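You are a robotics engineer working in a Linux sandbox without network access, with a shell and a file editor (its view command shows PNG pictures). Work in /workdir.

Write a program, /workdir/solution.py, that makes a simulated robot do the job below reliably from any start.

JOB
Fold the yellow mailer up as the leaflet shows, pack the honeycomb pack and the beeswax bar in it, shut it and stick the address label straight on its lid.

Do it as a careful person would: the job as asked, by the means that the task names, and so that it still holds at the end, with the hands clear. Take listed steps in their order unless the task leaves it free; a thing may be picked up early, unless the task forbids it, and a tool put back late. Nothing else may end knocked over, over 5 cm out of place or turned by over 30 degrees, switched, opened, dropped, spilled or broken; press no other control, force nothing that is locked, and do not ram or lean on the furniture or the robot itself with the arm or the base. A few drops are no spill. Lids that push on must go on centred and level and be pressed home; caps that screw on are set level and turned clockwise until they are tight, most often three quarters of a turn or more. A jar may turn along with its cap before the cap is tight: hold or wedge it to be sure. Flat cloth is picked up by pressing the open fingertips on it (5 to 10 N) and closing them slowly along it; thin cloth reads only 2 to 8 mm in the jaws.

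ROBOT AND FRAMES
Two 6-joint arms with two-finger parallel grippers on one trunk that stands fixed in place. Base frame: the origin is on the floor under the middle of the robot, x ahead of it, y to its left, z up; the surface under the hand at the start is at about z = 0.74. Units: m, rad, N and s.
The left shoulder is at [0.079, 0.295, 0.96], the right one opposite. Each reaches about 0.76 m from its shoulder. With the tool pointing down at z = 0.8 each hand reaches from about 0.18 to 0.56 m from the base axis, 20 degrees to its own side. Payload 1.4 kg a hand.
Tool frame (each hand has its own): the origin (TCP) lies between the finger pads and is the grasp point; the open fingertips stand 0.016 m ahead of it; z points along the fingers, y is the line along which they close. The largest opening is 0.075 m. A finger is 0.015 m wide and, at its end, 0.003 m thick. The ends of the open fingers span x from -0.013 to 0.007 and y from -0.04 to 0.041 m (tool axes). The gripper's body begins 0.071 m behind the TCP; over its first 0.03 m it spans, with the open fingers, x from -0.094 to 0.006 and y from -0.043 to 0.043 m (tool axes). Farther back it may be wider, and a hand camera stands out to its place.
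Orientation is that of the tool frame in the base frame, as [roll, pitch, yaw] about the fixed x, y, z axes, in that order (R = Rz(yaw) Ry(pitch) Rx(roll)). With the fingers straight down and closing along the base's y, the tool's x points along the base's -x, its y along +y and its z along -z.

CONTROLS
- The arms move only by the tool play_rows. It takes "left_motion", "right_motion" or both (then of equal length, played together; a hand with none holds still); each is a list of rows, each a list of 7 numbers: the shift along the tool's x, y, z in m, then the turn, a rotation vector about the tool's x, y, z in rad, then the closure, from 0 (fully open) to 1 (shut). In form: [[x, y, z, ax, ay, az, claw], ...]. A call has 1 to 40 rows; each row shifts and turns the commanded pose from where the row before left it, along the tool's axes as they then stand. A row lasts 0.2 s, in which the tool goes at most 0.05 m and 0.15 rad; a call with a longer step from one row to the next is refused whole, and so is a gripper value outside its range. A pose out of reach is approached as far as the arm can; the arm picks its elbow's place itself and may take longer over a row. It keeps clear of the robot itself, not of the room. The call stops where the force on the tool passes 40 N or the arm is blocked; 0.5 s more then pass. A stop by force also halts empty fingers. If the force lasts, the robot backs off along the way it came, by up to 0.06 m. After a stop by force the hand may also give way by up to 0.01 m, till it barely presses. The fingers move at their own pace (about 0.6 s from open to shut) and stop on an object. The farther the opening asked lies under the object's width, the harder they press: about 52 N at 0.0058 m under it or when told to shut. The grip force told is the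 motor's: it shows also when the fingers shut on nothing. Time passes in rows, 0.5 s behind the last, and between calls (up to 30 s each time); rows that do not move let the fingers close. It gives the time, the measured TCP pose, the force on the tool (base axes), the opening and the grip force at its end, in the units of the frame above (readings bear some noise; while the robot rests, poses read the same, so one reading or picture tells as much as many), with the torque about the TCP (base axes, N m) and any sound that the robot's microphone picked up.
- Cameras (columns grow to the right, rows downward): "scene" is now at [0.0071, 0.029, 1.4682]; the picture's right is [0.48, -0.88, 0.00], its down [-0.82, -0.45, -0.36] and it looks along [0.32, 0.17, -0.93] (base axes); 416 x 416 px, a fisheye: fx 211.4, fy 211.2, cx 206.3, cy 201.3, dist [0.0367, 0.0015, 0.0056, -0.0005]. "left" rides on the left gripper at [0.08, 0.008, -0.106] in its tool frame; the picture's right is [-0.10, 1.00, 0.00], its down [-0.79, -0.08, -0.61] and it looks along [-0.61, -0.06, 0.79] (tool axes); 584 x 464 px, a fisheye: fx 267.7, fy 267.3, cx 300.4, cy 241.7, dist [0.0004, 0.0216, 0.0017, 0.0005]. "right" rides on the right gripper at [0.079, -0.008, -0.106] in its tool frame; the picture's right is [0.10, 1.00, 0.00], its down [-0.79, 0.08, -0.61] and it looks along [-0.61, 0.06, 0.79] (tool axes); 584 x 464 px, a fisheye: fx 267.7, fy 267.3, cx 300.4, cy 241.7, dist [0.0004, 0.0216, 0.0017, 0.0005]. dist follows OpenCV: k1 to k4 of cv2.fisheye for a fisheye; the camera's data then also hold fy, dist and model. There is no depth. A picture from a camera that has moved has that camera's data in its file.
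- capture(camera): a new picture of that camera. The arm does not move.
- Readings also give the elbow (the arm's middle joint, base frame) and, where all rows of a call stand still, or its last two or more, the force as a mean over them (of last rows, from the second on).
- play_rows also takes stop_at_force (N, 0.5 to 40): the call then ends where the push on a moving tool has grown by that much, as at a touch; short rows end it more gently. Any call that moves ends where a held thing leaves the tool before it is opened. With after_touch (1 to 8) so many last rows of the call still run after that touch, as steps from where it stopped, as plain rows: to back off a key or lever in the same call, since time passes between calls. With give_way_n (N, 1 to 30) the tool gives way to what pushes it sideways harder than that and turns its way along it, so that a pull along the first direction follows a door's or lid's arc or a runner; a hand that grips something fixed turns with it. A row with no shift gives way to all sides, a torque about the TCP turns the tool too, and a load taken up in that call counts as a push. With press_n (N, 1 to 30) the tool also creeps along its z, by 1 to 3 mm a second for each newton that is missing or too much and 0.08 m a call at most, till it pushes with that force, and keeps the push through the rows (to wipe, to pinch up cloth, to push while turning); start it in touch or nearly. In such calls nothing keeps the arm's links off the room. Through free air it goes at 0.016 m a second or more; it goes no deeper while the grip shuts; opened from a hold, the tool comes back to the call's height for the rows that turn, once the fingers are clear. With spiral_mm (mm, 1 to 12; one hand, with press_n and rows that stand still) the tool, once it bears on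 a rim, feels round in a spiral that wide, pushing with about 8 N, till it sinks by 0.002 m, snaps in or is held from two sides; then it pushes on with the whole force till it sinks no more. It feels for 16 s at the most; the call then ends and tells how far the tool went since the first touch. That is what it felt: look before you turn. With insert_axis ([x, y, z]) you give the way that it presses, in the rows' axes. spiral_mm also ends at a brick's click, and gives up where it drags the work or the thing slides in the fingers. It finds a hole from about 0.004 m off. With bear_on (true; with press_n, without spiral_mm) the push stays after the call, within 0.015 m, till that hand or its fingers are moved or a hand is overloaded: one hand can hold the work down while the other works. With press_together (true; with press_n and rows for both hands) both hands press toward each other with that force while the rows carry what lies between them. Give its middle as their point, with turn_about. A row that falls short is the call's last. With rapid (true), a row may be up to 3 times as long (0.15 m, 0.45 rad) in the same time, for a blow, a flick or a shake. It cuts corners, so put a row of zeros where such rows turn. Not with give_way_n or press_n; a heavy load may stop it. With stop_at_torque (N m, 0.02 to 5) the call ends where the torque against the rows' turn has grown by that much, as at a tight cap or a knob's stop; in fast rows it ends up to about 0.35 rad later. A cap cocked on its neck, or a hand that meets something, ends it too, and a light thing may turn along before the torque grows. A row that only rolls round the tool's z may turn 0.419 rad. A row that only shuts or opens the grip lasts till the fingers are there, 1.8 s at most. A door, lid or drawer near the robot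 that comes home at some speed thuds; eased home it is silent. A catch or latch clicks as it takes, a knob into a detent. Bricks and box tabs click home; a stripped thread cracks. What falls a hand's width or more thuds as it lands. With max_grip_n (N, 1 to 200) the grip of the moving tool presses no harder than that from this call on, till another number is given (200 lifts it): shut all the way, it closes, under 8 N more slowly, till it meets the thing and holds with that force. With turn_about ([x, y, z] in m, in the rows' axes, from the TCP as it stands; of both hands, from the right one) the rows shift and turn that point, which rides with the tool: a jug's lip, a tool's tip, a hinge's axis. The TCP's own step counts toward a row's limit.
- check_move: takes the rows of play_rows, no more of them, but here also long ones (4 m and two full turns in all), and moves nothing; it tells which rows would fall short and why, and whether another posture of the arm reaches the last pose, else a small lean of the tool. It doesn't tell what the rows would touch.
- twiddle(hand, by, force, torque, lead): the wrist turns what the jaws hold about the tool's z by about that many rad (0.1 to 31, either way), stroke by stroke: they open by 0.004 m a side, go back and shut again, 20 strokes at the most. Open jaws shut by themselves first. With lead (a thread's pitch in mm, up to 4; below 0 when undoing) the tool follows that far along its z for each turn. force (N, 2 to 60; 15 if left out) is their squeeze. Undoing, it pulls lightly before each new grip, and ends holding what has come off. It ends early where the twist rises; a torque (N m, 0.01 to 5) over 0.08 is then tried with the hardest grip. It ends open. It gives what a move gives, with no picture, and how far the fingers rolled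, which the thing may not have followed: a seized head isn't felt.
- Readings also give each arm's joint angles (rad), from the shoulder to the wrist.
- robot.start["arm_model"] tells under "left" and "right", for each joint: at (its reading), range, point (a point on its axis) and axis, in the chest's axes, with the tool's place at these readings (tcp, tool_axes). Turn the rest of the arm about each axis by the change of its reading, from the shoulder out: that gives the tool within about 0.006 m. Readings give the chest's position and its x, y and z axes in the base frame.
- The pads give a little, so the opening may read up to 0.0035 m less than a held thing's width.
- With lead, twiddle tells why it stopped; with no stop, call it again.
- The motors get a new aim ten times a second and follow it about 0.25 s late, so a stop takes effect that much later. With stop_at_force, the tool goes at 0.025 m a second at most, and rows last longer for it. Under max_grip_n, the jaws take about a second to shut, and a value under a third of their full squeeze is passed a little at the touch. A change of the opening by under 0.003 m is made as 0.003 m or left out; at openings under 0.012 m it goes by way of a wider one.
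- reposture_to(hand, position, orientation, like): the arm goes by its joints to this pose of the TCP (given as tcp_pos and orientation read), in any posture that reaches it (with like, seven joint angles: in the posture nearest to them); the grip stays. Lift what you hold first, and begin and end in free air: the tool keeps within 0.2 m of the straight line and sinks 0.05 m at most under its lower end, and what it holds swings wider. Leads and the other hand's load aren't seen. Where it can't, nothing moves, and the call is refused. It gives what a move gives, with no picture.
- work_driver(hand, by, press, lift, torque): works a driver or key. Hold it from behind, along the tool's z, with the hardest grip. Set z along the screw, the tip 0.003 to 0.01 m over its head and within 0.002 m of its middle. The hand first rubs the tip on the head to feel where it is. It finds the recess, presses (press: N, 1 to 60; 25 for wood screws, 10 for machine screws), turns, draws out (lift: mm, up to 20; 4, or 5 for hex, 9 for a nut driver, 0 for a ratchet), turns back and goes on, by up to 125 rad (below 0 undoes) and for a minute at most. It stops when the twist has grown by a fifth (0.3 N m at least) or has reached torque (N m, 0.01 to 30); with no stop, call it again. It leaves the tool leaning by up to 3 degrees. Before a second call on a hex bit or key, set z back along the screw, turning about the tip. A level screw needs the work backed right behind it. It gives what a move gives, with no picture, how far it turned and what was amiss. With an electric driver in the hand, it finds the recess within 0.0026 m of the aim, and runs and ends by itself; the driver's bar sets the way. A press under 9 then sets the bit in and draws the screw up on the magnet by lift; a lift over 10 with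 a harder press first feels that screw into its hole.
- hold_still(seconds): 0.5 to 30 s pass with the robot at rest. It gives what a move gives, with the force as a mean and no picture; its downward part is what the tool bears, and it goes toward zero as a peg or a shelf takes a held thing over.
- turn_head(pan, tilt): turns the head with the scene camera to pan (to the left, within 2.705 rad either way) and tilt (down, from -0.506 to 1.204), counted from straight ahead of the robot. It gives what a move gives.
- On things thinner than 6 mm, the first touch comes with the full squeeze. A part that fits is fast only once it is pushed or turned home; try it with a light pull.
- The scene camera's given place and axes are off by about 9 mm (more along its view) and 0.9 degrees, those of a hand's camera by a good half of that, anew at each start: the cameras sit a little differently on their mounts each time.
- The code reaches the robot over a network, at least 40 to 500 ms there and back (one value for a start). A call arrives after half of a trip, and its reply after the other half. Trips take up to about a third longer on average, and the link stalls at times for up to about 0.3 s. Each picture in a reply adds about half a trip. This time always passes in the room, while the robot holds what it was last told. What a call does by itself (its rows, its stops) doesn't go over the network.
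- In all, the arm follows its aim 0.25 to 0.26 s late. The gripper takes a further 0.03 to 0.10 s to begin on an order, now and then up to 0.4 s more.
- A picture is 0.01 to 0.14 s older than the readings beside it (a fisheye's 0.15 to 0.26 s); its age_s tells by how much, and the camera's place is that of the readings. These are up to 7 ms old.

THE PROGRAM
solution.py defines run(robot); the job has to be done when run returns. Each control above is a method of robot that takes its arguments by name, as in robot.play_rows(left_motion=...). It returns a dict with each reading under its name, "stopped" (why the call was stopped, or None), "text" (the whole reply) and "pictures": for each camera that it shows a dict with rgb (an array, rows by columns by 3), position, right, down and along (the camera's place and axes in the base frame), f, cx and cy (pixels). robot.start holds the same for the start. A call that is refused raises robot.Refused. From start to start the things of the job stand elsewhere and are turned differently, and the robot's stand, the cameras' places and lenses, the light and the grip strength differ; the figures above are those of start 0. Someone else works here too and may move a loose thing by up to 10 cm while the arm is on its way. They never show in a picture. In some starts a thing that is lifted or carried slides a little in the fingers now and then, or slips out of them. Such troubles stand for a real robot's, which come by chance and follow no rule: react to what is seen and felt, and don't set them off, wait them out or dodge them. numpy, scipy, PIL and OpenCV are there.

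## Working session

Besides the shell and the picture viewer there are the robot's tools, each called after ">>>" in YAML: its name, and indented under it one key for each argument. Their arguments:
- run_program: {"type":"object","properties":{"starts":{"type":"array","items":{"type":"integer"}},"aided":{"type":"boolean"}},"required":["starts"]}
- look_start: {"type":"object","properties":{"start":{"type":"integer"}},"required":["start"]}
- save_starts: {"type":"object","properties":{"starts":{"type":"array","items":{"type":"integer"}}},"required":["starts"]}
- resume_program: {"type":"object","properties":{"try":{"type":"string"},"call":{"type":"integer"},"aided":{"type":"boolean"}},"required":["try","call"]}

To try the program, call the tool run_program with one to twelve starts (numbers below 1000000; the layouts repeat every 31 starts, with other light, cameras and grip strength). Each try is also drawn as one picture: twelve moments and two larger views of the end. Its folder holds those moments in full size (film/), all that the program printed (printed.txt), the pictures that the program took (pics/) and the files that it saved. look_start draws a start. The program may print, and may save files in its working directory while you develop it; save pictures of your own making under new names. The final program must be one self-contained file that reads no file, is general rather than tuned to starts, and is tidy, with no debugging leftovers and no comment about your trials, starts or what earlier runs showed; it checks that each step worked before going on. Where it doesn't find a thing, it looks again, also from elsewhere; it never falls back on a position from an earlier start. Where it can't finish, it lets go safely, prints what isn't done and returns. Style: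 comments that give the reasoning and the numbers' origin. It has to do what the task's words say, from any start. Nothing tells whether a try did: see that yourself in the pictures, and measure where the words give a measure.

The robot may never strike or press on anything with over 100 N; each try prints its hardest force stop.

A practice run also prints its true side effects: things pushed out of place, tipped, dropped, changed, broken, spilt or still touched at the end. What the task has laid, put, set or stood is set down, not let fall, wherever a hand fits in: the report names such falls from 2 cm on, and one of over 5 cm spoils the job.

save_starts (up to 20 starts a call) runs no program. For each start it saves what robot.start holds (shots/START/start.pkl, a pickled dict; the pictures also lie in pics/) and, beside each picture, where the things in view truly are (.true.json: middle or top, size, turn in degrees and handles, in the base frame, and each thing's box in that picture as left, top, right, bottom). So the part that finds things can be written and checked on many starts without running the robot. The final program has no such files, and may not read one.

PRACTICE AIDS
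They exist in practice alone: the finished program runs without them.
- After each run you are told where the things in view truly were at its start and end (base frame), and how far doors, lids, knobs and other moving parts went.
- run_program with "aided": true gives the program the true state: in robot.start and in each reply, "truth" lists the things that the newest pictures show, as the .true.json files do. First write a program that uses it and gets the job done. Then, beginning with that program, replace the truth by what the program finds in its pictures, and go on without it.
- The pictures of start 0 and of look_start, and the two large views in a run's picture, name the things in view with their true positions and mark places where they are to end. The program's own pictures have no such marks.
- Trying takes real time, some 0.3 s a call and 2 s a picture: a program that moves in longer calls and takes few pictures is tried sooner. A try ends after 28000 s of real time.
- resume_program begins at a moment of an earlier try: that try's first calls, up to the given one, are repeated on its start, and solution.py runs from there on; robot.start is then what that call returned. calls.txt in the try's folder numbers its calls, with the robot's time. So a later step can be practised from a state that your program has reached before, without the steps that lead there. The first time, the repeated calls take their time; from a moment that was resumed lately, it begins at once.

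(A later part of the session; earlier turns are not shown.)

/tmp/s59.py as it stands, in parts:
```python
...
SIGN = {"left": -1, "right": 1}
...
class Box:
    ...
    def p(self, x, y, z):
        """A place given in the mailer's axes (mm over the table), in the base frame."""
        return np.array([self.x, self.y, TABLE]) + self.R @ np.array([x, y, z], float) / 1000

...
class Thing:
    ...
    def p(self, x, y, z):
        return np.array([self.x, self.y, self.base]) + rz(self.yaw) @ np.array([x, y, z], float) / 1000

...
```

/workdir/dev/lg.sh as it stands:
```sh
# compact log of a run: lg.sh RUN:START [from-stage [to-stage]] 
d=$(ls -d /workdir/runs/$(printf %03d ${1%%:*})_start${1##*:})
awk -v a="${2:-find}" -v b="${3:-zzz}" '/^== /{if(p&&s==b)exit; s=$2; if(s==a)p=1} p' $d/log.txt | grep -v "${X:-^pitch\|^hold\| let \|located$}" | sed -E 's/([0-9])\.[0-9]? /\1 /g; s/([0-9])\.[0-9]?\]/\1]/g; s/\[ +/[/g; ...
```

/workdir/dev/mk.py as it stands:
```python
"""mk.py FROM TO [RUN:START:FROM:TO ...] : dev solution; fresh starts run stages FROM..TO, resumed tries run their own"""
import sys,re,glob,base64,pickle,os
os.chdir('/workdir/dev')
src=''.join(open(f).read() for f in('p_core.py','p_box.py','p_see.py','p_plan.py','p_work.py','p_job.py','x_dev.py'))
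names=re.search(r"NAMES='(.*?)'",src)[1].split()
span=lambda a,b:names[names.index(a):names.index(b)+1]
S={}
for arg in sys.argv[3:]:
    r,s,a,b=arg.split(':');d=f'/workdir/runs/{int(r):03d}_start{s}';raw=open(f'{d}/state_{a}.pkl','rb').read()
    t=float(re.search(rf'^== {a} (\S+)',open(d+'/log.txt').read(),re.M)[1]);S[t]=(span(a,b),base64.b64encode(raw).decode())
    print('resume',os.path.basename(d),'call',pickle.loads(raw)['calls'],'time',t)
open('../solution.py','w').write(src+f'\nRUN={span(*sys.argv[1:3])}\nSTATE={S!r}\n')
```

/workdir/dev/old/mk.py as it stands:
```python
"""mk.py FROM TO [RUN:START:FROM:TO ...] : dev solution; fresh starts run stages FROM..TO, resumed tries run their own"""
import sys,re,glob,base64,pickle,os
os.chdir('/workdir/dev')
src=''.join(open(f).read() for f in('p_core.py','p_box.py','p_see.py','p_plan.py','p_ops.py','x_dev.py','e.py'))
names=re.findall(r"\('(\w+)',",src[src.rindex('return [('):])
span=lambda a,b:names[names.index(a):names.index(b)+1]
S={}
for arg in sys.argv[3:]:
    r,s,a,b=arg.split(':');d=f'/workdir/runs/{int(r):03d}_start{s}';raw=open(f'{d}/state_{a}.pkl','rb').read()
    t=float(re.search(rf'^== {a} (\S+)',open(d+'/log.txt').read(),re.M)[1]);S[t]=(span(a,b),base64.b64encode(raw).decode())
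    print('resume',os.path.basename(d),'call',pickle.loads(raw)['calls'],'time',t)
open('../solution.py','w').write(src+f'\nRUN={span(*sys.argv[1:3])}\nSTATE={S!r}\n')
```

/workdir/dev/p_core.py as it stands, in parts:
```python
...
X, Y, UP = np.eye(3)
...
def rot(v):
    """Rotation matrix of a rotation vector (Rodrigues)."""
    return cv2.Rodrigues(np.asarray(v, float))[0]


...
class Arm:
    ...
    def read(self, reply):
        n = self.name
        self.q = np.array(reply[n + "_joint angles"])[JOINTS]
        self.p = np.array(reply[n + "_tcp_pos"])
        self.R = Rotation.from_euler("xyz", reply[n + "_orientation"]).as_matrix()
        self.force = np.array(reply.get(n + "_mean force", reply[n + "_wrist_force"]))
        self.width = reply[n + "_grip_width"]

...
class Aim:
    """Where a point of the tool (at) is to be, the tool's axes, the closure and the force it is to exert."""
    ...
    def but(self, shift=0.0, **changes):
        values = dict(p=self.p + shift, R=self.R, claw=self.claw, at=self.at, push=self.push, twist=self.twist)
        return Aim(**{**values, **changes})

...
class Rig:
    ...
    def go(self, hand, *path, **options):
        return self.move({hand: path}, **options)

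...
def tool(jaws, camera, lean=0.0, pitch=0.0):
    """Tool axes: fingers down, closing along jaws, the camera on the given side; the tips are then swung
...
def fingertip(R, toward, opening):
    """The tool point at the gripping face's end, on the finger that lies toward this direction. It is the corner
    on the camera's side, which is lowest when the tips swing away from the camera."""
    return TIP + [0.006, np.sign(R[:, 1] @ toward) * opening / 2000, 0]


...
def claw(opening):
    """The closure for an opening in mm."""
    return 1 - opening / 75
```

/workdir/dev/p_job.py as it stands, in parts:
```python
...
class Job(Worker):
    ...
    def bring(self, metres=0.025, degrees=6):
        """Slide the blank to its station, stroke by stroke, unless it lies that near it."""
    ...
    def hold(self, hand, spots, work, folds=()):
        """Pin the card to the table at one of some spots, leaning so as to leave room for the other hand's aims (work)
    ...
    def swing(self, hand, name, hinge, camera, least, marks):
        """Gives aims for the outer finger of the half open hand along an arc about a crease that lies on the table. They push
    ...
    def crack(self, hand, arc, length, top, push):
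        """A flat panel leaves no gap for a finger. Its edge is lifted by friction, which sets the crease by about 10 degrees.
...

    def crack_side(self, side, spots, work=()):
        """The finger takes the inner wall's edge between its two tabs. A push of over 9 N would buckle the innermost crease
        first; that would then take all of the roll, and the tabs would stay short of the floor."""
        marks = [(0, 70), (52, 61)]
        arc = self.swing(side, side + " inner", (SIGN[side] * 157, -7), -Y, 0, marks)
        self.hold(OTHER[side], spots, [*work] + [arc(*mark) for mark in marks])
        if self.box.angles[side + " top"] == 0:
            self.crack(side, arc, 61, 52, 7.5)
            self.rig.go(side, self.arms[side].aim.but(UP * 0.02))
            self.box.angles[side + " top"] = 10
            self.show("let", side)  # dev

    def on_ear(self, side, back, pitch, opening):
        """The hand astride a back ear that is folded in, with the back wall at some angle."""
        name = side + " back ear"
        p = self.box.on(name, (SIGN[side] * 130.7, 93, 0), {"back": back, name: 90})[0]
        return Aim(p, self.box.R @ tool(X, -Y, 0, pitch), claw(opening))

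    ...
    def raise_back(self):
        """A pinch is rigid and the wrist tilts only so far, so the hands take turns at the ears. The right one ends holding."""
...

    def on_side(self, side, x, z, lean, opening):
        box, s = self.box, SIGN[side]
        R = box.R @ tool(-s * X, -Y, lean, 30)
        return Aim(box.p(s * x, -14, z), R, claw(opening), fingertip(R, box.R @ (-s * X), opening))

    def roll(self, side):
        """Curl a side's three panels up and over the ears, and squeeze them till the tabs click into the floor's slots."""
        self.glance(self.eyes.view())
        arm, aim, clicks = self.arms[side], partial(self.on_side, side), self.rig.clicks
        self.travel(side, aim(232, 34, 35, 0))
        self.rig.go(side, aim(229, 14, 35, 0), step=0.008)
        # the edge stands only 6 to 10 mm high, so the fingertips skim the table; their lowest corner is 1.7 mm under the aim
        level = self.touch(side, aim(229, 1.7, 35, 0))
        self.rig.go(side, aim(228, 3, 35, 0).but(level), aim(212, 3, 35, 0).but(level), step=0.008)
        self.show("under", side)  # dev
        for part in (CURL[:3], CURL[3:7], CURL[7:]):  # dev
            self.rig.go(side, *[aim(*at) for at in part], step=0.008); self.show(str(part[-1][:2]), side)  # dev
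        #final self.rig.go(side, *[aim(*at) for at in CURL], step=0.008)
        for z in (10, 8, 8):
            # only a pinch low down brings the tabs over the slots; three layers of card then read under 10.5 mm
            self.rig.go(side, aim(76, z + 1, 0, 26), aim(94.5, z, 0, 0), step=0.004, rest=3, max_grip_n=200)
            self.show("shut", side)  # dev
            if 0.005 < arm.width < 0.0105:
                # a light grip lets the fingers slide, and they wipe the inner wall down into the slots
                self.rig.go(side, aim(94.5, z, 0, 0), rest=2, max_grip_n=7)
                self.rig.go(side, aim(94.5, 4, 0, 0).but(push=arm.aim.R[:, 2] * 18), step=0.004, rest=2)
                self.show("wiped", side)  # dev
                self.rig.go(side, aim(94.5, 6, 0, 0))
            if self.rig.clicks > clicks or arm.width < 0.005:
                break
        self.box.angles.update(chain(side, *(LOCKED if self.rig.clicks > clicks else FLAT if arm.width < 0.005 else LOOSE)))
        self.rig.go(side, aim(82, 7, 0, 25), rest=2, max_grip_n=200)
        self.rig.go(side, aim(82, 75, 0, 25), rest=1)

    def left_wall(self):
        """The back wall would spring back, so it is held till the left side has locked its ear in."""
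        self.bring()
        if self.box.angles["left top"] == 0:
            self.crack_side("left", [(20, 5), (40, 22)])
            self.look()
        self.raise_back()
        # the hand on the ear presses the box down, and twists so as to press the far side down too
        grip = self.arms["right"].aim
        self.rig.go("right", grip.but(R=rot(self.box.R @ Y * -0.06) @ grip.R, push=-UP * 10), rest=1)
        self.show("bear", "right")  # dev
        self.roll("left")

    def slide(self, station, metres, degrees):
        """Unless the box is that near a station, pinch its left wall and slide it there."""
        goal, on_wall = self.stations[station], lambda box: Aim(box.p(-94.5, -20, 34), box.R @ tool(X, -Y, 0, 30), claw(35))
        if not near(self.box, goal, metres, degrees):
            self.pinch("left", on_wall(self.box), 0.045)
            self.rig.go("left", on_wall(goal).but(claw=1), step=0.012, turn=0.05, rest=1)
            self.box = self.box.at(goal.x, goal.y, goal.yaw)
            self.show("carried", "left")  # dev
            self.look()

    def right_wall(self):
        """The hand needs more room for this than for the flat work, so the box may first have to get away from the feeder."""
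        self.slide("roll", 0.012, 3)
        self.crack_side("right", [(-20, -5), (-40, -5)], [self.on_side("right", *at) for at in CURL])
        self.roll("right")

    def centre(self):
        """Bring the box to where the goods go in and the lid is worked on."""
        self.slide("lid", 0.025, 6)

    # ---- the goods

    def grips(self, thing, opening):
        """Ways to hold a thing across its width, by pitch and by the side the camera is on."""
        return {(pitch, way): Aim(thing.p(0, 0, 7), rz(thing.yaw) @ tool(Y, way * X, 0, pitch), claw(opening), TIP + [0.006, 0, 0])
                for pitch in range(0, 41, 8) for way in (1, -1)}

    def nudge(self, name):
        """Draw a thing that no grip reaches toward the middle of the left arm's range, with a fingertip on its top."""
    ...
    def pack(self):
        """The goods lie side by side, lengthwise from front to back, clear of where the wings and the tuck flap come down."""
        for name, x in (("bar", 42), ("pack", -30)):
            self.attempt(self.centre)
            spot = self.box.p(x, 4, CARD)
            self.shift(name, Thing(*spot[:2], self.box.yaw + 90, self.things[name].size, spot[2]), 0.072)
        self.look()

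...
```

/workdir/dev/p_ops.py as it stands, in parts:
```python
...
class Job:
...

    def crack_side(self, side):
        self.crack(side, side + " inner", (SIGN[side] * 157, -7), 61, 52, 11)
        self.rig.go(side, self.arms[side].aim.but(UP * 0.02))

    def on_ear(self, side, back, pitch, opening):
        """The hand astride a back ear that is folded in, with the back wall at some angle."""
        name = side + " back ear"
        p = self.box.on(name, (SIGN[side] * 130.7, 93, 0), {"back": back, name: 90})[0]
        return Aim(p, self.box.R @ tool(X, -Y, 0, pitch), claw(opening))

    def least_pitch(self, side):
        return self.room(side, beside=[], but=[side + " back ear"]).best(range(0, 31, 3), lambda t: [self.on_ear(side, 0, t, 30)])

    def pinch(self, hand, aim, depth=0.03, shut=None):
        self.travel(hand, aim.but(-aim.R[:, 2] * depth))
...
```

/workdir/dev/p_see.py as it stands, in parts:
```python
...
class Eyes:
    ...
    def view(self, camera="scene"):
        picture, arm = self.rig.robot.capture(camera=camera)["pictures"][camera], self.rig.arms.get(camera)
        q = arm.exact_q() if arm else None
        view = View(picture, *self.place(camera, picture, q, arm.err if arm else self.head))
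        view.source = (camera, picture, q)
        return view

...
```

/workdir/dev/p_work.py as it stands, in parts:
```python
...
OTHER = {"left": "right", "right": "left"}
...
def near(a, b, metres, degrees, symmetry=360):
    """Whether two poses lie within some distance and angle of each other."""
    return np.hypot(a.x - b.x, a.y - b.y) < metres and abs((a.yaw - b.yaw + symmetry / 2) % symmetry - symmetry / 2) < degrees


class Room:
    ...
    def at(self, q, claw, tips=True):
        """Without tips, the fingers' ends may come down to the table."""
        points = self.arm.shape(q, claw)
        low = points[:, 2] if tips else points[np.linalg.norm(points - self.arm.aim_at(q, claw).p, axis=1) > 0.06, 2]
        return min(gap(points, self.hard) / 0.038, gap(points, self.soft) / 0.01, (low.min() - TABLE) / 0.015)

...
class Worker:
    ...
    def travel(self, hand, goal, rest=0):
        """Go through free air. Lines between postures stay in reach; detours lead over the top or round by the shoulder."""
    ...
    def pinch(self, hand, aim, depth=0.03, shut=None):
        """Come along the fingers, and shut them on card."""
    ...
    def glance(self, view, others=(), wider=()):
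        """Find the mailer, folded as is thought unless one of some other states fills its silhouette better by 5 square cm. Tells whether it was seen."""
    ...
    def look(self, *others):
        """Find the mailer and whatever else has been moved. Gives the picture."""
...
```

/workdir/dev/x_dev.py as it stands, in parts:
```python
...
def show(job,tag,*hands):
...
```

```bash
cd /workdir/dev; python3 - <<'E'
J='p_job.py'
s=open(J).read()
a=s.index('    def crack_side(');b=s.index('    def on_ear(')
s=s[:a]+'''    def crack_side(self, side):
        """The finger takes the inner wall's edge between its two tabs. A push of over 9 N would buckle the innermost crease
        first; that would then take all of the roll, and the tabs would stay short of the floor."""
        s, marks = SIGN[side], [(0, 70), (52, 61)]
        if self.box.angles[side + " top"] == 0:
            arc = self.swing(side, side + " inner", (s * 157, -7), -Y, 0, marks)
            self.hold(OTHER[side], [(-s * 20, 0), (-s * 40, 0)], [arc(*mark) for mark in marks])
            self.crack(side, arc, 61, 52, 7.5)
            self.rig.go(side, self.arms[side].aim.but(UP * 0.02))
            self.box.angles[side + " top"] = 10
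            self.show("let", side)  # dev
            self.look()

'''+s[b:]
a=s.index('    def on_side(');b=s.index('        self.travel(side, aim(232, 34')
s=s[:a]+'''    def roll(self, side):
        """Curl a side's three panels up and over the ears, and squeeze them till the tabs click into the floor's slots."""
        s, arm, grip, clicks = SIGN[side], self.arms[side], self.arms[OTHER[side]].aim, self.rig.clicks

        def aim(x, z, lean, opening):
            R = self.box.R @ tool(-s * X, -Y, lean, 30)
            return Aim(self.box.p(s * x, -14, z), R, claw(opening), fingertip(R, self.box.R @ (-s * X), opening))

        # the other hand, which pinches the far side, presses the box down and twists so as to press this side down too
        self.rig.go(OTHER[side], grip.but(R=rot(self.box.R @ Y * s * 0.06) @ grip.R, push=-UP * 10), rest=1)
        self.show("bear", OTHER[side])  # dev
        self.glance(self.eyes.view())
'''+s[b:]
a=s.index('    def left_wall(');b=s.index('    # ---- the goods')
s=s[:a]+'''    def left_wall(self):
        """The back wall would spring back, so it is held till the left side has locked its ear in."""
        self.bring()
        self.crack_side("left")
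        self.raise_back()
        self.roll("left")

    def on_wall(self, box):
        return Aim(box.p(-94.5, -20, 34), box.R @ tool(X, -Y, 0, 30), claw(35))

    def slide(self, station="lid", metres=0.025, degrees=6):
        """Unless the box is that near a station, pinch its left wall and slide it there."""
        goal = self.stations[station]
        if not near(self.box, goal, metres, degrees):
            self.pinch("left", self.on_wall(self.box), 0.045)
            self.rig.go("left", self.on_wall(goal).but(claw=1), step=0.012, turn=0.05, rest=1)
            self.box = self.box.at(goal.x, goal.y, goal.yaw)
            self.show("carried", "left")  # dev
            self.look()

    def right_wall(self):
        """The hand needs more room for this than for the flat work, so the box may first have to get away from the feeder."""
        self.slide("roll", 0.012, 3)
        self.crack_side("right")
        self.pinch("left", self.on_wall(self.box), 0.045)
        self.roll("right")

'''+s[b:]
s=s.replace('self.centre','self.slide')
open(J,'w').write(s)
E
python3 mk.py find label; for s in 2 27 8 10; do python3 dry3.py 60:$s 2>&1 | tail -2; done; cat dry3.py; head -12 dry.py
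```

```text
hands/trunk :68/100 bring:100/100 rbe:41/100 front:38/51 lfe:44/100 lbe:43/100 rfe:37/100 lr:34/94 rr:45/67 pack:100/67 rw:85/100 lw:85/100 tuck:100/67 close:39/100 label:28/38
stations [((0.41), (0.005)), ((0.415), (0.005)), ((0.41), np; == bring; tight left 0.3; == rbe; == front; == lfe; == lbe; == rfe; tight left 0.63; == lr; == rr; == pack; tight left 0.78; tight left 0.72; == rw; == lw; == tuck; == close; == label; 
    raise Unfinished(f"the {name} could not be moved")
sol.Unfinished: the pack could not be moved
hands/trunk :100/100 bring:100/50 rbe:50/100 front:49/36 lfe:44/100 lbe:43/100 rfe:28/100 lr:29/61 rr:32/47 pack:100/47 rw:85/100 lw:85/100 tuck:100/59 close:39/100 label:28/25
stations [((0.39), (0.125)), ((0.39), (0.24)), ((0.39), np.f; == bring; == rbe; == front; == lfe; == lbe; == rfe; tight left 0.58; == lr; == rr; == pack; tight left 0.78; tight left 0.72; == rw; == lw; == tuck; == close; == label; 
hands/trunk :100/100 bring:100/100 rbe:41/100 front:38/41 lfe:44/100 lbe:43/100 rfe:26/100 lr:27/81 rr:24/47 pack:100/47 rw:85/100 lw:85/100 tuck:100/59 close:39/100 label:28/25
stations [((0.4), (0.065)), ((0.39), (0.175)), ((0.39), np.f; == bring; == rbe; == front; == lfe; == lbe; == rfe; tight left 0.6; == lr; == rr; == pack; tight left 0.78; tight left 0.72; == rw; == lw; == tuck; == close; == label; 
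"""dry3.py RUN:START [TO]: whole job kinematically, from the survey view of a run; looks are stubbed"""
from stubs import *
S=loadsol();r,st=sys.argv[1].split(':');d=f'/workdir/runs/{int(r):03d}_start{st}';f=fake(S,st)
P=pickle.load(open(d+'/plan.pkl','rb'));view=S.View(P['lens'],P['p'],P['R']);view.source=('scene',None,None)
job=S.Job(S.Spy(f));S.Dev.job=job;S.Eyes.view=lambda s,*a:view;S.Job.calibrate=lambda s,n:None;job.survey();stub(S,f)
for name,(_,g) in list(zip(S.NAMES,job.steps()))[1:]:
    job.tag=name;S.print('==',name);g()
    if sys.argv[2:]==[name]: break
finish(S,job,f)
"""kinematic stand-in for the robot: checks reach, row limits and clearances"""
import sys,os,pickle,importlib.util,numpy as np
from scipy.spatial.transform import Rotation as Rot
os.makedirs('/tmp/dry',exist_ok=True);os.chdir('/tmp/dry')
def loadsol(path='/workdir/solution.py'):
    sp=importlib.util.spec_from_file_location('sol',path);m=importlib.util.module_from_spec(sp);sp.loader.exec_module(m);return m
class Fake:
    dry=1
    class Refused(Exception): pass
    def __init__(s,S,start):
        s.S=S;s.start=start;s.r=dict(start,text='');s.t=0;s.n=0
        s.a={h:S.Arm(h,start) for h in('left','right')};s.w={h:0.075 for h in s.a};s.real={h:a.q for h,a in s.a.items()}
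```

```bash
cd /workdir/dev; python3 dry3.py 60:27 >/dev/null 2>&1; grep -v "^[0-9]" /tmp/dry/log.txt | tail -20 | cut -c1-150; ./lg.sh 60:27 find bring | grep -v "look" | cut -c1-150 | head -40
```

```text
  states [5. 0. 0. 0.]
  look 400 195 -90 found1.00
== pack
  look 390 70 -90 found1.00
  look 390 70 -90 found1.00
tight left 0.78
grip (40, -1) (40, -1)
  look 390 70 -90 found1.00
tight left 0.72
grip (40, -1) (40, -1)
tight left 0.72
grip (40, -1) (40, -1)
tight left 0.72
grip (40, -1) (40, -1)
tight left 0.72
grip (40, -1) (40, -1)
tight left 0.72
grip (40, -1) (40, -1)
tight left 0.72
grip (40, -1) (40, -1)
== find 0 0 0
 cal 17 res 0.53 worst 0.88
 gauge 1 8 1.7
 spot scene feeder (363,-215,88) score0.72 found0.84 err(-2.0,-0.8,-1.9)
 spot scene label (317,-215,89) score0.82 found1.00 err(-4.6,-1.2,-1.2)
 spot scene bar (500,490,54) score0.59 found1.00 err(3.0,0.2,0.5)
 spot scene pack (388,502,28) score0.81 found1.00 err(5.5,4.9,-0.3)
stations [((0.4), (0.08)), ((0.4), (0.195)), ((0.39), (0.07))]
23 done
== bring 76 44 82
27 dragged l:[54 146 1] lag[5 -2 -1] F[-6 0 6] w0 g40 r:[-105 -22 0] lag[1 4 -2] F[6 -0 2] w0 g46 M(5,-5,4)
34 dragged l:[-18 170 1] lag[7 4 -1] F[-6 -1 7] w0 g41 r:[-35 -91 0] lag[-1 -1 -1] F[4 3 2] w0 g46 M(26,12,15)
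41 dragged l:[-86 187 1] lag[0 5 -0] F[-4 -6 9] w0 g41 r:[56 -66 0] lag[-0 -4 -1] F[1 0 1] w0 g46 M(16,8,11)
48 dragged l:[-99 104 2] lag[2 11 -0] F[-2 -7 7] w0 g40 r:[140 -16 -0] lag[3 10 -2] F[0 -3 5] w0 g46 M(1,4,0)
 cal 32 res 0.64 worst 1.2
 gauge -0 0 -0.0
66 done
```

>>> run_program:
  starts: [2,27,1,11,16,22,25,30]
  aided: true

```text
start 2: the program ran to its end; ended at 716 s after 315 calls; force stops 0; side effects: none; picture: runs/061_start2/film.png
truly, at the start (base frame, m): yellow mailer middle [0.474, 0.051, 0.741], turned 158.0 degrees; honeycomb pack middle [0.474, 0.35, 0.753], turned -31.0 degrees; yellow mailer inside top [0.473, 0.048, 0.743], turned 158.0 degrees; beeswax bar middle [0.666, 0.22, 0.75], turned -119.0 degrees; address label middle [0.629, -0.254, 0.815], turned -87.0 degrees; yellow mailer right lid wing middle [0.309, -0.072, 0.741], turned to 0.0 degrees (shut 90.0, open 0.0); yellow mailer right back ear middle [0.33, 0.015, 0.741], turned to 0.0 degrees (shut 90.0, open 0.0); yellow mailer right inner wall middle [0.296, 0.122, 0.741], turned to -0.0 degrees (shut 90.0, open 0.0); yellow mailer right wall top middle [0.326, 0.11, 0.741], turned to -0.0 degrees (shut 90.0, open 0.0); yellow mailer right outer wall middle [0.356, 0.098, 0.741], turned to -0.0 degrees (shut 90.0, open 0.0); yellow mailer right front ear middle [0.394, 0.177, 0.741], turned to -0.0 degrees (shut 90.0, open 0.0); yellow mailer lid middle [0.41, -0.111, 0.741], turned to -0.0 degrees (shut 90.0, open 0.0); yellow mailer tuck flap middle [0.379, -0.188, 0.741], turned to -0.0 degrees (shut 90.0, open 0.0); yellow mailer back wall middle [0.442, -0.031, 0.741], turned to -0.0 degrees (shut 90.0, open 0.0); yellow mailer front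 wall middle [0.507, 0.133, 0.741], turned to 0.0 degrees (shut 90.0, open 0.0); yellow mailer left lid wing middle [0.51, -0.152, 0.741], turned to 0.0 degrees (shut 90.0, open 0.0)
truly, at the end (base frame, m): yellow mailer middle [0.431, 0.023, 0.741], turned -89.0 degrees; honeycomb pack middle [0.474, 0.35, 0.753], turned -31.0 degrees; yellow mailer inside top [0.435, 0.024, 0.743], turned -89.0 degrees; beeswax bar middle [0.439, 0.469, 0.75], turned 0.0 degrees; address label middle [0.629, -0.254, 0.815], turned -87.0 degrees; yellow mailer left inner wall middle [0.427, 0.215, 0.742], turned to -0.0 degrees (shut 90.0, open 0.0)
truly, parts that move: yellow mailer right lid wing turns from 90 (shut) to 0 (open) degrees: 0 at the start, 0 to 0.2 on the way, 0.2 at the end; yellow mailer right back ear turns from 90 (shut) to 0 (open) degrees: 0 at the start, 0 to 154.1 on the way, 89.5 at the end; yellow mailer right inner wall turns from 90 (shut) to 0 (open) degrees: -0 at the start, -0 to 0.3 on the way, 0.1 at the end; yellow mailer right wall top turns from 90 (shut) to 0 (open) degrees: -0 at the start, -0.3 to -0 on the way, -0.2 at the end; yellow mailer right outer wall turns from 90 (shut) to 0 (open) degrees: -0 at the start, -0 to 1.3 on the way, 0.2 at the end; yellow mailer right front ear turns from 90 (shut) to 0 (open) degrees: -0 at the start, -22 to 0.2 on the way, -8.5 at the end; yellow mailer lid turns from 90 (shut) to 0 (open) degrees: -0 at the start, -0.1 to -0 on the way, -0 at the end; yellow mailer tuck flap turns from 90 (shut) to 0 (open) degrees: -0 at the start, -0 to 0.1 on the way, 0.1 at the end

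start 27: the program ran to its end; ended at 1216 s after 499 calls; force stops 0; side effects: none; picture: runs/061_start27/film.png
truly, at the start (base frame, m): yellow mailer middle [0.382, 0.02, 0.741], turned 35.0 degrees; honeycomb pack middle [0.395, 0.488, 0.753], turned 27.0 degrees; yellow mailer inside top [0.38, 0.023, 0.743], turned 35.0 degrees; beeswax bar middle [0.509, 0.477, 0.75], turned 52.0 degrees; address label middle [0.313, -0.221, 0.815], turned -92.0 degrees; yellow mailer left outer wall middle [0.278, -0.053, 0.741], turned to -0.0 degrees (shut 90.0, open 0.0); yellow mailer left wall top middle [0.252, -0.072, 0.741], turned to 0.0 degrees (shut 90.0, open 0.0); yellow mailer left back ear middle [0.233, 0.021, 0.741], turned to 0.0 degrees (shut 90.0, open 0.0); yellow mailer left inner wall middle [0.226, -0.091, 0.741], turned to 0.0 degrees (shut 90.0, open 0.0); yellow mailer left front ear middle [0.334, -0.121, 0.741], turned to -0.0 degrees (shut 90.0, open 0.0); yellow mailer back wall middle [0.331, 0.092, 0.741], turned to -0.0 degrees (shut 90.0, open 0.0); yellow mailer right lid wing middle [0.369, 0.226, 0.741], turned to 0.0 degrees (shut 90.0, open 0.0); yellow mailer left lid wing middle [0.193, 0.101, 0.741], turned to 0.0 degrees (shut 90.0, open 0.0); yellow mailer tuck flap middle [0.234, 0.23, 0.741], turned to -0.0 degrees (shut 90.0, open 0.0); yellow mailer lid middle [0.282, 0.163, 0.741], turned to -0.0 degrees (shut 90.0, open 0.0); yellow mailer front wall middle [0.433, -0.051, 0.741], turned to 0.0 degrees (shut 90.0, open 0.0)
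truly, at the end (base frame, m): yellow mailer middle [0.381, 0.065, 0.741], turned -93.0 degrees; address label middle [0.386, 0.044, 0.799], turned -94.0 degrees; label feeder middle [0.356, -0.222, 0.777], turned -92.0 degrees; yellow mailer left wall top middle [0.386, 0.16, 0.8], turned to 81.8 degrees (shut 90.0, open 0.0); yellow mailer left outer wall middle [0.386, 0.164, 0.771], turned to 89.6 degrees (shut 90.0, open 0.0); yellow mailer left inner wall middle [0.386, 0.156, 0.772], turned to 97.4 degrees (shut 90.0, open 0.0); yellow mailer left lid wing middle [0.386, 0.15, 0.776], turned to 96.4 degrees (shut 90.0, open 0.0)
truly, parts that move: yellow mailer left outer wall turns from 90 (shut) to 0 (open) degrees: -0 at the start, -0 to 90.4 on the way, 89.6 at the end; yellow mailer left wall top turns from 90 (shut) to 0 (open) degrees: 0 at the start, -0.2 to 98.9 on the way, 81.8 at the end; yellow mailer left back ear turns from 90 (shut) to 0 (open) degrees: 0 at the start, 0 to 154.8 on the way, 89.5 at the end; yellow mailer left inner wall turns from 90 (shut) to 0 (open) degrees: 0 at the start, 0 to 111.8 on the way, 97.4 at the end; yellow mailer left front ear turns from 90 (shut) to 0 (open) degrees: -0 at the start, -23.8 to 155.5 on the way, 89.5 at the end; yellow mailer back wall turns from 90 (shut) to 0 (open) degrees: -0 at the start, -1 to 91.3 on the way, 91.1 at the end; yellow mailer right lid wing turns from 90 (shut) to 0 (open) degrees: 0 at the start, 0 to 166 on the way, 96.5 at the end; yellow mailer left lid wing turns from 90 (shut) to 0 (open) degrees: 0 at the start, 0 to 165.9 on the way, 96.4 at the end

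start 1: the program ran to its end; ended at 1216 s after 466 calls; force stops 0; side effects: none; picture: runs/061_start1/film.png
truly, at the start (base frame, m): yellow mailer middle [0.43, -0.004, 0.741], turned -122.0 degrees; honeycomb pack middle [0.416, 0.325, 0.753], turned 175.0 degrees; yellow mailer inside top [0.433, -0.007, 0.743], turned -122.0 degrees; beeswax bar middle [0.222, 0.326, 0.75], turned 5.0 degrees; address label middle [0.377, -0.308, 0.815], turned -109.0 degrees; yellow mailer right front ear middle [0.292, -0.061, 0.741], turned to -0.0 degrees (shut 90.0, open 0.0); yellow mailer right outer wall middle [0.362, -0.113, 0.741], turned to -0.0 degrees (shut 90.0, open 0.0); yellow mailer right wall top middle [0.345, -0.14, 0.741], turned to 0.0 degrees (shut 90.0, open 0.0); yellow mailer right inner wall middle [0.328, -0.167, 0.741], turned to 0.0 degrees (shut 90.0, open 0.0); yellow mailer left front ear middle [0.42, 0.144, 0.741], turned to -0.0 degrees (shut 90.0, open 0.0); yellow mailer right back ear middle [0.439, -0.153, 0.741], turned to 0.0 degrees (shut 90.0, open 0.0); yellow mailer front wall middle [0.355, 0.042, 0.741], turned to 0.0 degrees (shut 90.0, open 0.0); yellow mailer back wall middle [0.505, -0.051, 0.741], turned to -0.0 degrees (shut 90.0, open 0.0); yellow mailer left outer wall middle [0.497, 0.104, 0.741], turned to -0.0 degrees (shut 90.0, open 0.0); yellow mailer left wall top middle [0.514, 0.131, 0.741], turned to 0.0 degrees (shut 90.0, open 0.0); label feeder middle [0.418, -0.322, 0.777], turned -109.0 degrees
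truly, at the end (base frame, m): yellow mailer middle [0.383, 0.08, 0.741], turned -92.0 degrees; address label middle [0.387, 0.056, 0.799], turned -92.0 degrees; label feeder middle [0.418, -0.322, 0.777], turned -109.0 degrees; yellow mailer left wall top middle [0.386, 0.175, 0.8], turned to 82.3 degrees (shut 90.0, open 0.0); yellow mailer left outer wall middle [0.386, 0.179, 0.771], turned to 89.6 degrees (shut 90.0, open 0.0); yellow mailer left inner wall middle [0.386, 0.172, 0.772], turned to 96.9 degrees (shut 90.0, open 0.0); yellow mailer left lid wing middle [0.386, 0.165, 0.776], turned to 96.1 degrees (shut 90.0, open 0.0)
truly, parts that move: yellow mailer right front ear turns from 90 (shut) to 0 (open) degrees: -0 at the start, -22.3 to 155.4 on the way, 89.5 at the end; yellow mailer right outer wall turns from 90 (shut) to 0 (open) degrees: -0 at the start, -0 to 90.4 on the way, 89.6 at the end; yellow mailer right wall top turns from 90 (shut) to 0 (open) degrees: 0 at the start, 0 to 99.3 on the way, 82.2 at the end; yellow mailer right inner wall turns from 90 (shut) to 0 (open) degrees: 0 at the start, 0 to 108.1 on the way, 97.1 at the end; yellow mailer left front ear turns from 90 (shut) to 0 (open) degrees: -0 at the start, -22.3 to 155.6 on the way, 89.5 at the end; yellow mailer right back ear turns from 90 (shut) to 0 (open) degrees: 0 at the start, 0 to 152.9 on the way, 89.5 at the end; yellow mailer front wall turns from 90 (shut) to 0 (open) degrees: 0 at the start, 0 to 144.3 on the way, 89.3 at the end; yellow mailer back wall turns from 90 (shut) to 0 (open) degrees: -0 at the start, -1 to 91.3 on the way, 91.2 at the end

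start 11: the program ran to its end; ended at 913 s after 348 calls; force stops 4, the hardest at 46 N; side effects: none; picture: runs/061_start11/film.png
truly, at the start (base frame, m): yellow mailer middle [0.444, -0.156, 0.741], turned -121.0 degrees; honeycomb pack middle [0.57, 0.262, 0.753], turned 104.0 degrees; yellow mailer inside top [0.448, -0.158, 0.743], turned -121.0 degrees; beeswax bar middle [0.428, 0.095, 0.75], turned 24.0 degrees; address label middle [0.473, -0.472, 0.815], turned -70.0 degrees; yellow mailer right outer wall middle [0.379, -0.266, 0.741], turned to -0.0 degrees (shut 90.0, open 0.0); yellow mailer right wall top middle [0.362, -0.293, 0.741], turned to 0.0 degrees (shut 90.0, open 0.0); yellow mailer right front ear middle [0.308, -0.216, 0.741], turned to -0.0 degrees (shut 90.0, open 0.0); yellow mailer right inner wall middle [0.346, -0.321, 0.741], turned to 0.0 degrees (shut 90.0, open 0.0); yellow mailer right back ear middle [0.456, -0.305, 0.741], turned to 0.0 degrees (shut 90.0, open 0.0); yellow mailer front wall middle [0.369, -0.111, 0.741], turned to 0.0 degrees (shut 90.0, open 0.0); yellow mailer back wall middle [0.52, -0.201, 0.741], turned to -0.0 degrees (shut 90.0, open 0.0); yellow mailer right lid wing middle [0.539, -0.339, 0.741], turned to 0.0 degrees (shut 90.0, open 0.0); yellow mailer lid middle [0.594, -0.246, 0.741], turned to -0.0 degrees (shut 90.0, open 0.0); label feeder middle [0.513, -0.457, 0.777], turned -70.0 degrees; yellow mailer left outer wall middle [0.509, -0.047, 0.741], turned to -0.0 degrees (shut 90.0, open 0.0)
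truly, at the end (base frame, m): yellow mailer middle [0.432, -0.09, 0.741], turned -96.0 degrees; honeycomb pack middle [0.57, 0.262, 0.753], turned 104.0 degrees; yellow mailer inside top [0.436, -0.09, 0.743], turned -96.0 degrees; beeswax bar middle [0.431, 0.286, 0.75], turned 179.0 degrees; address label middle [0.473, -0.472, 0.815], turned -70.0 degrees; label feeder middle [0.513, -0.457, 0.777], turned -70.0 degrees; yellow mailer right inner wall middle [0.411, -0.28, 0.743], turned to -0.0 degrees (shut 90.0, open 0.0); yellow mailer right wall top middle [0.414, -0.249, 0.742], turned to 0.4 degrees (shut 90.0, open 0.0); suction nozzle middle [0.5, 0.766, 0.765], turned -90.0 degrees; yellow mailer right front ear middle [0.386, -0.18, 0.772], turned to 89.4 degrees (shut 90.0, open 0.0); yellow mailer right outer wall middle [0.418, -0.216, 0.742], turned to 0.5 degrees (shut 90.0, open 0.0)
truly, parts that move: yellow mailer right outer wall turns from 90 (shut) to 0 (open) degrees: -0 at the start, -0 to 1.2 on the way, 0.5 at the end; yellow mailer right wall top turns from 90 (shut) to 0 (open) degrees: 0 at the start, 0 to 0.8 on the way, 0.4 at the end; yellow mailer right front ear turns from 90 (shut) to 0 (open) degrees: -0 at the start, -21.8 to 154.5 on the way, 89.4 at the end; yellow mailer right inner wall turns from 90 (shut) to 0 (open) degrees: 0 at the start, 0 to 0 on the way, -0 at the end; yellow mailer right back ear turns from 90 (shut) to 0 (open) degrees: 0 at the start, 0 to 155.4 on the way, 90.9 at the end; yellow mailer front wall turns from 90 (shut) to 0 (open) degrees: 0 at the start, -0.1 to 144.2 on the way, 84.4 at the end; yellow mailer back wall turns from 90 (shut) to 0 (open) degrees: -0 at the start, -0.5 to 91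 on the way, 45.7 at the end; yellow mailer right lid wing turns from 90 (shut) to 0 (open) degrees: 0 at the start, 0 to 0.1 on the way, 0.1 at the end

start 16: the program ran to its end; ended at 1173 s after 453 calls; force stops 0; side effects: none; picture: runs/061_start16/film.png
truly, at the start (base frame, m): yellow mailer middle [0.417, 0.108, 0.741], turned -92.0 degrees; honeycomb pack middle [0.348, 0.468, 0.753], turned -18.0 degrees; yellow mailer inside top [0.421, 0.108, 0.743], turned -92.0 degrees; beeswax bar middle [0.59, 0.345, 0.75], turned -79.0 degrees; address label middle [0.539, -0.226, 0.815], turned -103.0 degrees; yellow mailer left front ear middle [0.335, 0.233, 0.741], turned to -0.0 degrees (shut 90.0, open 0.0); yellow mailer right front ear middle [0.325, -0.009, 0.741], turned to -0.0 degrees (shut 90.0, open 0.0); yellow mailer left wall top middle [0.423, 0.268, 0.741], turned to 0.0 degrees (shut 90.0, open 0.0); yellow mailer left outer wall middle [0.422, 0.236, 0.741], turned to -0.0 degrees (shut 90.0, open 0.0); yellow mailer left inner wall middle [0.425, 0.3, 0.741], turned to 0.0 degrees (shut 90.0, open 0.0); yellow mailer right wall top middle [0.41, -0.051, 0.741], turned to 0.0 degrees (shut 90.0, open 0.0); yellow mailer right outer wall middle [0.411, -0.019, 0.741], turned to -0.0 degrees (shut 90.0, open 0.0); yellow mailer right inner wall middle [0.408, -0.083, 0.741], turned to 0.0 degrees (shut 90.0, open 0.0); yellow mailer front wall middle [0.329, 0.112, 0.741], turned to 0.0 degrees (shut 90.0, open 0.0); yellow mailer left back ear middle [0.508, 0.226, 0.741], turned to 0.0 degrees (shut 90.0, open 0.0); yellow mailer right back ear middle [0.498, -0.016, 0.741], turned to 0.0 degrees (shut 90.0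, open 0.0)
truly, at the end (base frame, m): yellow mailer middle [0.393, 0.086, 0.741], turned -92.0 degrees; address label middle [0.397, 0.064, 0.799], turned -92.0 degrees; yellow mailer left wall top middle [0.397, 0.181, 0.8], turned to 83.3 degrees (shut 90.0, open 0.0); yellow mailer left outer wall middle [0.398, 0.184, 0.771], turned to 89.6 degrees (shut 90.0, open 0.0); yellow mailer left inner wall middle [0.397, 0.177, 0.772], turned to 95.9 degrees (shut 90.0, open 0.0); yellow mailer left lid wing middle [0.397, 0.171, 0.776], turned to 96.6 degrees (shut 90.0, open 0.0)
truly, parts that move: yellow mailer left front ear turns from 90 (shut) to 0 (open) degrees: -0 at the start, -19 to 155.2 on the way, 89.5 at the end; yellow mailer right front ear turns from 90 (shut) to 0 (open) degrees: -0 at the start, -19 to 155.5 on the way, 89.5 at the end; yellow mailer left wall top turns from 90 (shut) to 0 (open) degrees: 0 at the start, -0.3 to 97.8 on the way, 83.3 at the end; yellow mailer left outer wall turns from 90 (shut) to 0 (open) degrees: -0 at the start, -0 to 90.4 on the way, 89.6 at the end; yellow mailer left inner wall turns from 90 (shut) to 0 (open) degrees: 0 at the start, 0 to 109.7 on the way, 95.9 at the end; yellow mailer right wall top turns from 90 (shut) to 0 (open) degrees: 0 at the start, 0 to 98.8 on the way, 82.1 at the end; yellow mailer right outer wall turns from 90 (shut) to 0 (open) degrees: -0 at the start, -0 to 90.4 on the way, 89.6 at the end; yellow mailer right inner wall turns from 90 (shut) to 0 (open) degrees: 0 at the start, 0 to 109.1 on the way, 97.2 at the end

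start 22: the program ran to its end; ended at 1117 s after 480 calls; force stops 0; side effects: none; picture: runs/061_start22/film.png
truly, at the start (base frame, m): yellow mailer middle [0.352, 0.092, 0.741], turned -83.0 degrees; honeycomb pack middle [0.294, 0.4, 0.753], turned -153.0 degrees; yellow mailer inside top [0.356, 0.092, 0.743], turned -83.0 degrees; beeswax bar middle [0.447, 0.405, 0.75], turned 180.0 degrees; address label middle [0.337, -0.225, 0.815], turned -120.0 degrees; yellow mailer right front ear middle [0.28, -0.039, 0.741], turned to -0.0 degrees (shut 90.0, open 0.0); yellow mailer left inner wall middle [0.33, 0.282, 0.741], turned to 0.0 degrees (shut 90.0, open 0.0); yellow mailer left wall top middle [0.334, 0.25, 0.741], turned to 0.0 degrees (shut 90.0, open 0.0); yellow mailer front wall middle [0.265, 0.082, 0.741], turned to 0.0 degrees (shut 90.0, open 0.0); yellow mailer right outer wall middle [0.366, -0.035, 0.741], turned to -0.0 degrees (shut 90.0, open 0.0); yellow mailer right wall top middle [0.37, -0.067, 0.741], turned to 0.0 degrees (shut 90.0, open 0.0); yellow mailer left outer wall middle [0.337, 0.218, 0.741], turned to -0.0 degrees (shut 90.0, open 0.0); yellow mailer right inner wall middle [0.374, -0.099, 0.741], turned to 0.0 degrees (shut 90.0, open 0.0); yellow mailer left back ear middle [0.424, 0.222, 0.741], turned to 0.0 degrees (shut 90.0, open 0.0); yellow mailer left front ear middle [0.252, 0.202, 0.741], turned to -0.0 degrees (shut 90.0, open 0.0); yellow mailer right back ear middle [0.452, -0.019, 0.741], turned to 0.0 degrees (shut 90.0, open 0.0)
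truly, at the end (base frame, m): yellow mailer middle [0.394, 0.075, 0.741], turned -91.0 degrees; address label middle [0.396, 0.053, 0.799], turned -92.0 degrees; label feeder middle [0.374, -0.247, 0.777], turned -120.0 degrees; fuel cartridge middle [0.43, -0.85, 0.805], turned -90.0 degrees; yellow mailer left wall top middle [0.396, 0.17, 0.8], turned to 81.4 degrees (shut 90.0, open 0.0); yellow mailer left outer wall middle [0.396, 0.173, 0.771], turned to 89.6 degrees (shut 90.0, open 0.0)
truly, parts that move: yellow mailer right front ear turns from 90 (shut) to 0 (open) degrees: -0 at the start, -18.4 to 156.9 on the way, 89.5 at the end; yellow mailer left inner wall turns from 90 (shut) to 0 (open) degrees: 0 at the start, -0.1 to 112.1 on the way, 97.9 at the end; yellow mailer left wall top turns from 90 (shut) to 0 (open) degrees: 0 at the start, -0.2 to 97.9 on the way, 81.4 at the end; yellow mailer front wall turns from 90 (shut) to 0 (open) degrees: 0 at the start, 0 to 142.9 on the way, 89.2 at the end; yellow mailer right outer wall turns from 90 (shut) to 0 (open) degrees: -0 at the start, -0 to 90.5 on the way, 89.5 at the end; yellow mailer right wall top turns from 90 (shut) to 0 (open) degrees: 0 at the start, -0.5 to 99.2 on the way, 84.6 at the end; yellow mailer left outer wall turns from 90 (shut) to 0 (open) degrees: -0 at the start, -0 to 90.4 on the way, 89.6 at the end; yellow mailer right inner wall turns from 90 (shut) to 0 (open) degrees: 0 at the start, -0.3 to 112.2 on the way, 94.7 at the end

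start 25: the program ran to its end; ended at 1206 s after 515 calls; force stops 0; side effects: none; picture: runs/061_start25/film.png
truly, at the start (base frame, m): yellow mailer middle [0.448, 0.128, 0.741], turned 95.0 degrees; honeycomb pack middle [0.441, 0.42, 0.753], turned -107.0 degrees; yellow mailer inside top [0.444, 0.128, 0.743], turned 95.0 degrees; beeswax bar middle [0.585, 0.376, 0.75], turned 16.0 degrees; address label middle [0.482, -0.247, 0.815], turned -115.0 degrees; yellow mailer left lid wing middle [0.282, 0.006, 0.741], turned to 0.0 degrees (shut 90.0, open 0.0); yellow mailer left back ear middle [0.371, 0.0, 0.741], turned to 0.0 degrees (shut 90.0, open 0.0); yellow mailer lid middle [0.274, 0.114, 0.741], turned to -0.0 degrees (shut 90.0, open 0.0); yellow mailer tuck flap middle [0.192, 0.107, 0.741], turned to -0.0 degrees (shut 90.0, open 0.0); yellow mailer back wall middle [0.36, 0.121, 0.741], turned to -0.0 degrees (shut 90.0, open 0.0); yellow mailer left outer wall middle [0.458, 0.001, 0.741], turned to -0.0 degrees (shut 90.0, open 0.0); yellow mailer left wall top middle [0.461, -0.031, 0.741], turned to 0.0 degrees (shut 90.0, open 0.0); yellow mailer left inner wall middle [0.464, -0.063, 0.741], turned to 0.0 degrees (shut 90.0, open 0.0); yellow mailer right lid wing middle [0.264, 0.222, 0.741], turned to 0.0 degrees (shut 90.0, open 0.0); yellow mailer right back ear middle [0.352, 0.242, 0.741], turned to 0.0 degrees (shut 90.0, open 0.0); yellow mailer left front ear middle [0.544, 0.015, 0.741], turned to -0.0 degrees (shut 90.0, open 0.0)
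truly, at the end (base frame, m): yellow mailer middle [0.372, 0.106, 0.741], turned -90.0 degrees; address label middle [0.376, 0.093, 0.799], turned -89.0 degrees; yellow mailer left wall top middle [0.372, 0.201, 0.8], turned to 80.6 degrees (shut 90.0, open 0.0); yellow mailer left outer wall middle [0.372, 0.205, 0.771], turned to 89.6 degrees (shut 90.0, open 0.0); yellow mailer left inner wall middle [0.372, 0.198, 0.772], turned to 98.6 degrees (shut 90.0, open 0.0); yellow mailer left lid wing middle [0.372, 0.191, 0.776], turned to 96.6 degrees (shut 90.0, open 0.0); label feeder middle [0.521, -0.266, 0.777], turned -115.0 degrees
truly, parts that move: yellow mailer left lid wing turns from 90 (shut) to 0 (open) degrees: 0 at the start, 0 to 167.2 on the way, 96.6 at the end; yellow mailer left back ear turns from 90 (shut) to 0 (open) degrees: 0 at the start, 0 to 155.9 on the way, 89.5 at the end; yellow mailer lid turns from 90 (shut) to 0 (open) degrees: -0 at the start, -0.8 to 91.2 on the way, 91.1 at the end; yellow mailer tuck flap turns from 90 (shut) to 0 (open) degrees: -0 at the start, -0 to 126.6 on the way, 88.4 at the end; yellow mailer back wall turns from 90 (shut) to 0 (open) degrees: -0 at the start, -0 to 91.3 on the way, 91.2 at the end; yellow mailer left outer wall turns from 90 (shut) to 0 (open) degrees: -0 at the start, -0 to 90.4 on the way, 89.6 at the end; yellow mailer left wall top turns from 90 (shut) to 0 (open) degrees: 0 at the start, -0.2 to 93.6 on the way, 80.6 at the end; yellow mailer left inner wall turns from 90 (shut) to 0 (open) degrees: 0 at the start, 0 to 112.1 on the way, 98.6 at the end

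start 30: the program ran to its end; ended at 714 s after 315 calls; force stops 0; side effects: none; picture: runs/061_start30/film.png
truly, at the start (base frame, m): yellow mailer middle [0.51, -0.099, 0.741], turned 74.0 degrees; honeycomb pack middle [0.412, 0.231, 0.753], turned -180.0 degrees; yellow mailer inside top [0.506, -0.098, 0.743], turned 74.0 degrees; beeswax bar middle [0.576, 0.227, 0.75], turned 54.0 degrees; address label middle [0.464, -0.398, 0.815], turned -104.0 degrees; yellow mailer right lid wing middle [0.371, 0.053, 0.741], turned to 0.0 degrees (shut 90.0, open 0.0); yellow mailer left back ear middle [0.394, -0.192, 0.741], turned to 0.0 degrees (shut 90.0, open 0.0); yellow mailer left lid wing middle [0.311, -0.156, 0.741], turned to 0.0 degrees (shut 90.0, open 0.0); yellow mailer tuck flap middle [0.263, -0.029, 0.741], turned to -0.0 degrees (shut 90.0, open 0.0); yellow mailer lid middle [0.342, -0.052, 0.741], turned to -0.0 degrees (shut 90.0, open 0.0); yellow mailer left wall top middle [0.466, -0.253, 0.741], turned to 0.0 degrees (shut 90.0, open 0.0); yellow mailer left outer wall middle [0.475, -0.222, 0.741], turned to -0.0 degrees (shut 90.0, open 0.0); yellow mailer right back ear middle [0.46, 0.041, 0.741], turned to 0.0 degrees (shut 90.0, open 0.0); yellow mailer left inner wall middle [0.458, -0.284, 0.741], turned to 0.0 degrees (shut 90.0, open 0.0); yellow mailer back wall middle [0.425, -0.075, 0.741], turned to -0.0 degrees (shut 90.0, open 0.0); yellow mailer left front ear middle [0.56, -0.239, 0.741], turned to -0.0 degrees (shut 90.0, open 0.0)
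truly, at the end (base frame, m): yellow mailer middle [0.414, 0.005, 0.742], turned -88.0 degrees; honeycomb pack middle [0.414, 0.323, 0.753], turned -178.0 degrees; yellow mailer inside top [0.418, 0.005, 0.743], turned -88.0 degrees; beeswax bar middle [0.576, 0.227, 0.75], turned 54.0 degrees; address label middle [0.464, -0.398, 0.815], turned -104.0 degrees; label feeder middle [0.506, -0.409, 0.777], turned -104.0 degrees; suction nozzle middle [0.45, 0.816, 0.765], turned -90.0 degrees; yellow mailer left inner wall middle [0.408, 0.197, 0.742], turned to 0.1 degrees (shut 90.0, open 0.0); yellow mailer right inner wall middle [0.42, -0.187, 0.742], turned to -0.0 degrees (shut 90.0, open 0.0)
truly, parts that move: yellow mailer right lid wing turns from 90 (shut) to 0 (open) degrees: 0 at the start, 0 to 0.5 on the way, 0.4 at the end; yellow mailer left back ear turns from 90 (shut) to 0 (open) degrees: 0 at the start, -0.2 to 0.2 on the way, 0 at the end; yellow mailer left lid wing turns from 90 (shut) to 0 (open) degrees: 0 at the start, 0 to 0.2 on the way, 0.2 at the end; yellow mailer tuck flap turns from 90 (shut) to 0 (open) degrees: -0 at the start, -0 to 0.3 on the way, 0.3 at the end; yellow mailer lid turns from 90 (shut) to 0 (open) degrees: -0 at the start, -0.1 to -0 on the way, -0 at the end; yellow mailer left wall top turns from 90 (shut) to 0 (open) degrees: 0 at the start, -0.2 to 0 on the way, -0.1 at the end; yellow mailer left outer wall turns from 90 (shut) to 0 (open) degrees: -0 at the start, -0.1 to 2.3 on the way, 0.1 at the end; yellow mailer right back ear turns from 90 (shut) to 0 (open) degrees: 0 at the start, 0 to 153.8 on the way, 89.4 at the end
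```

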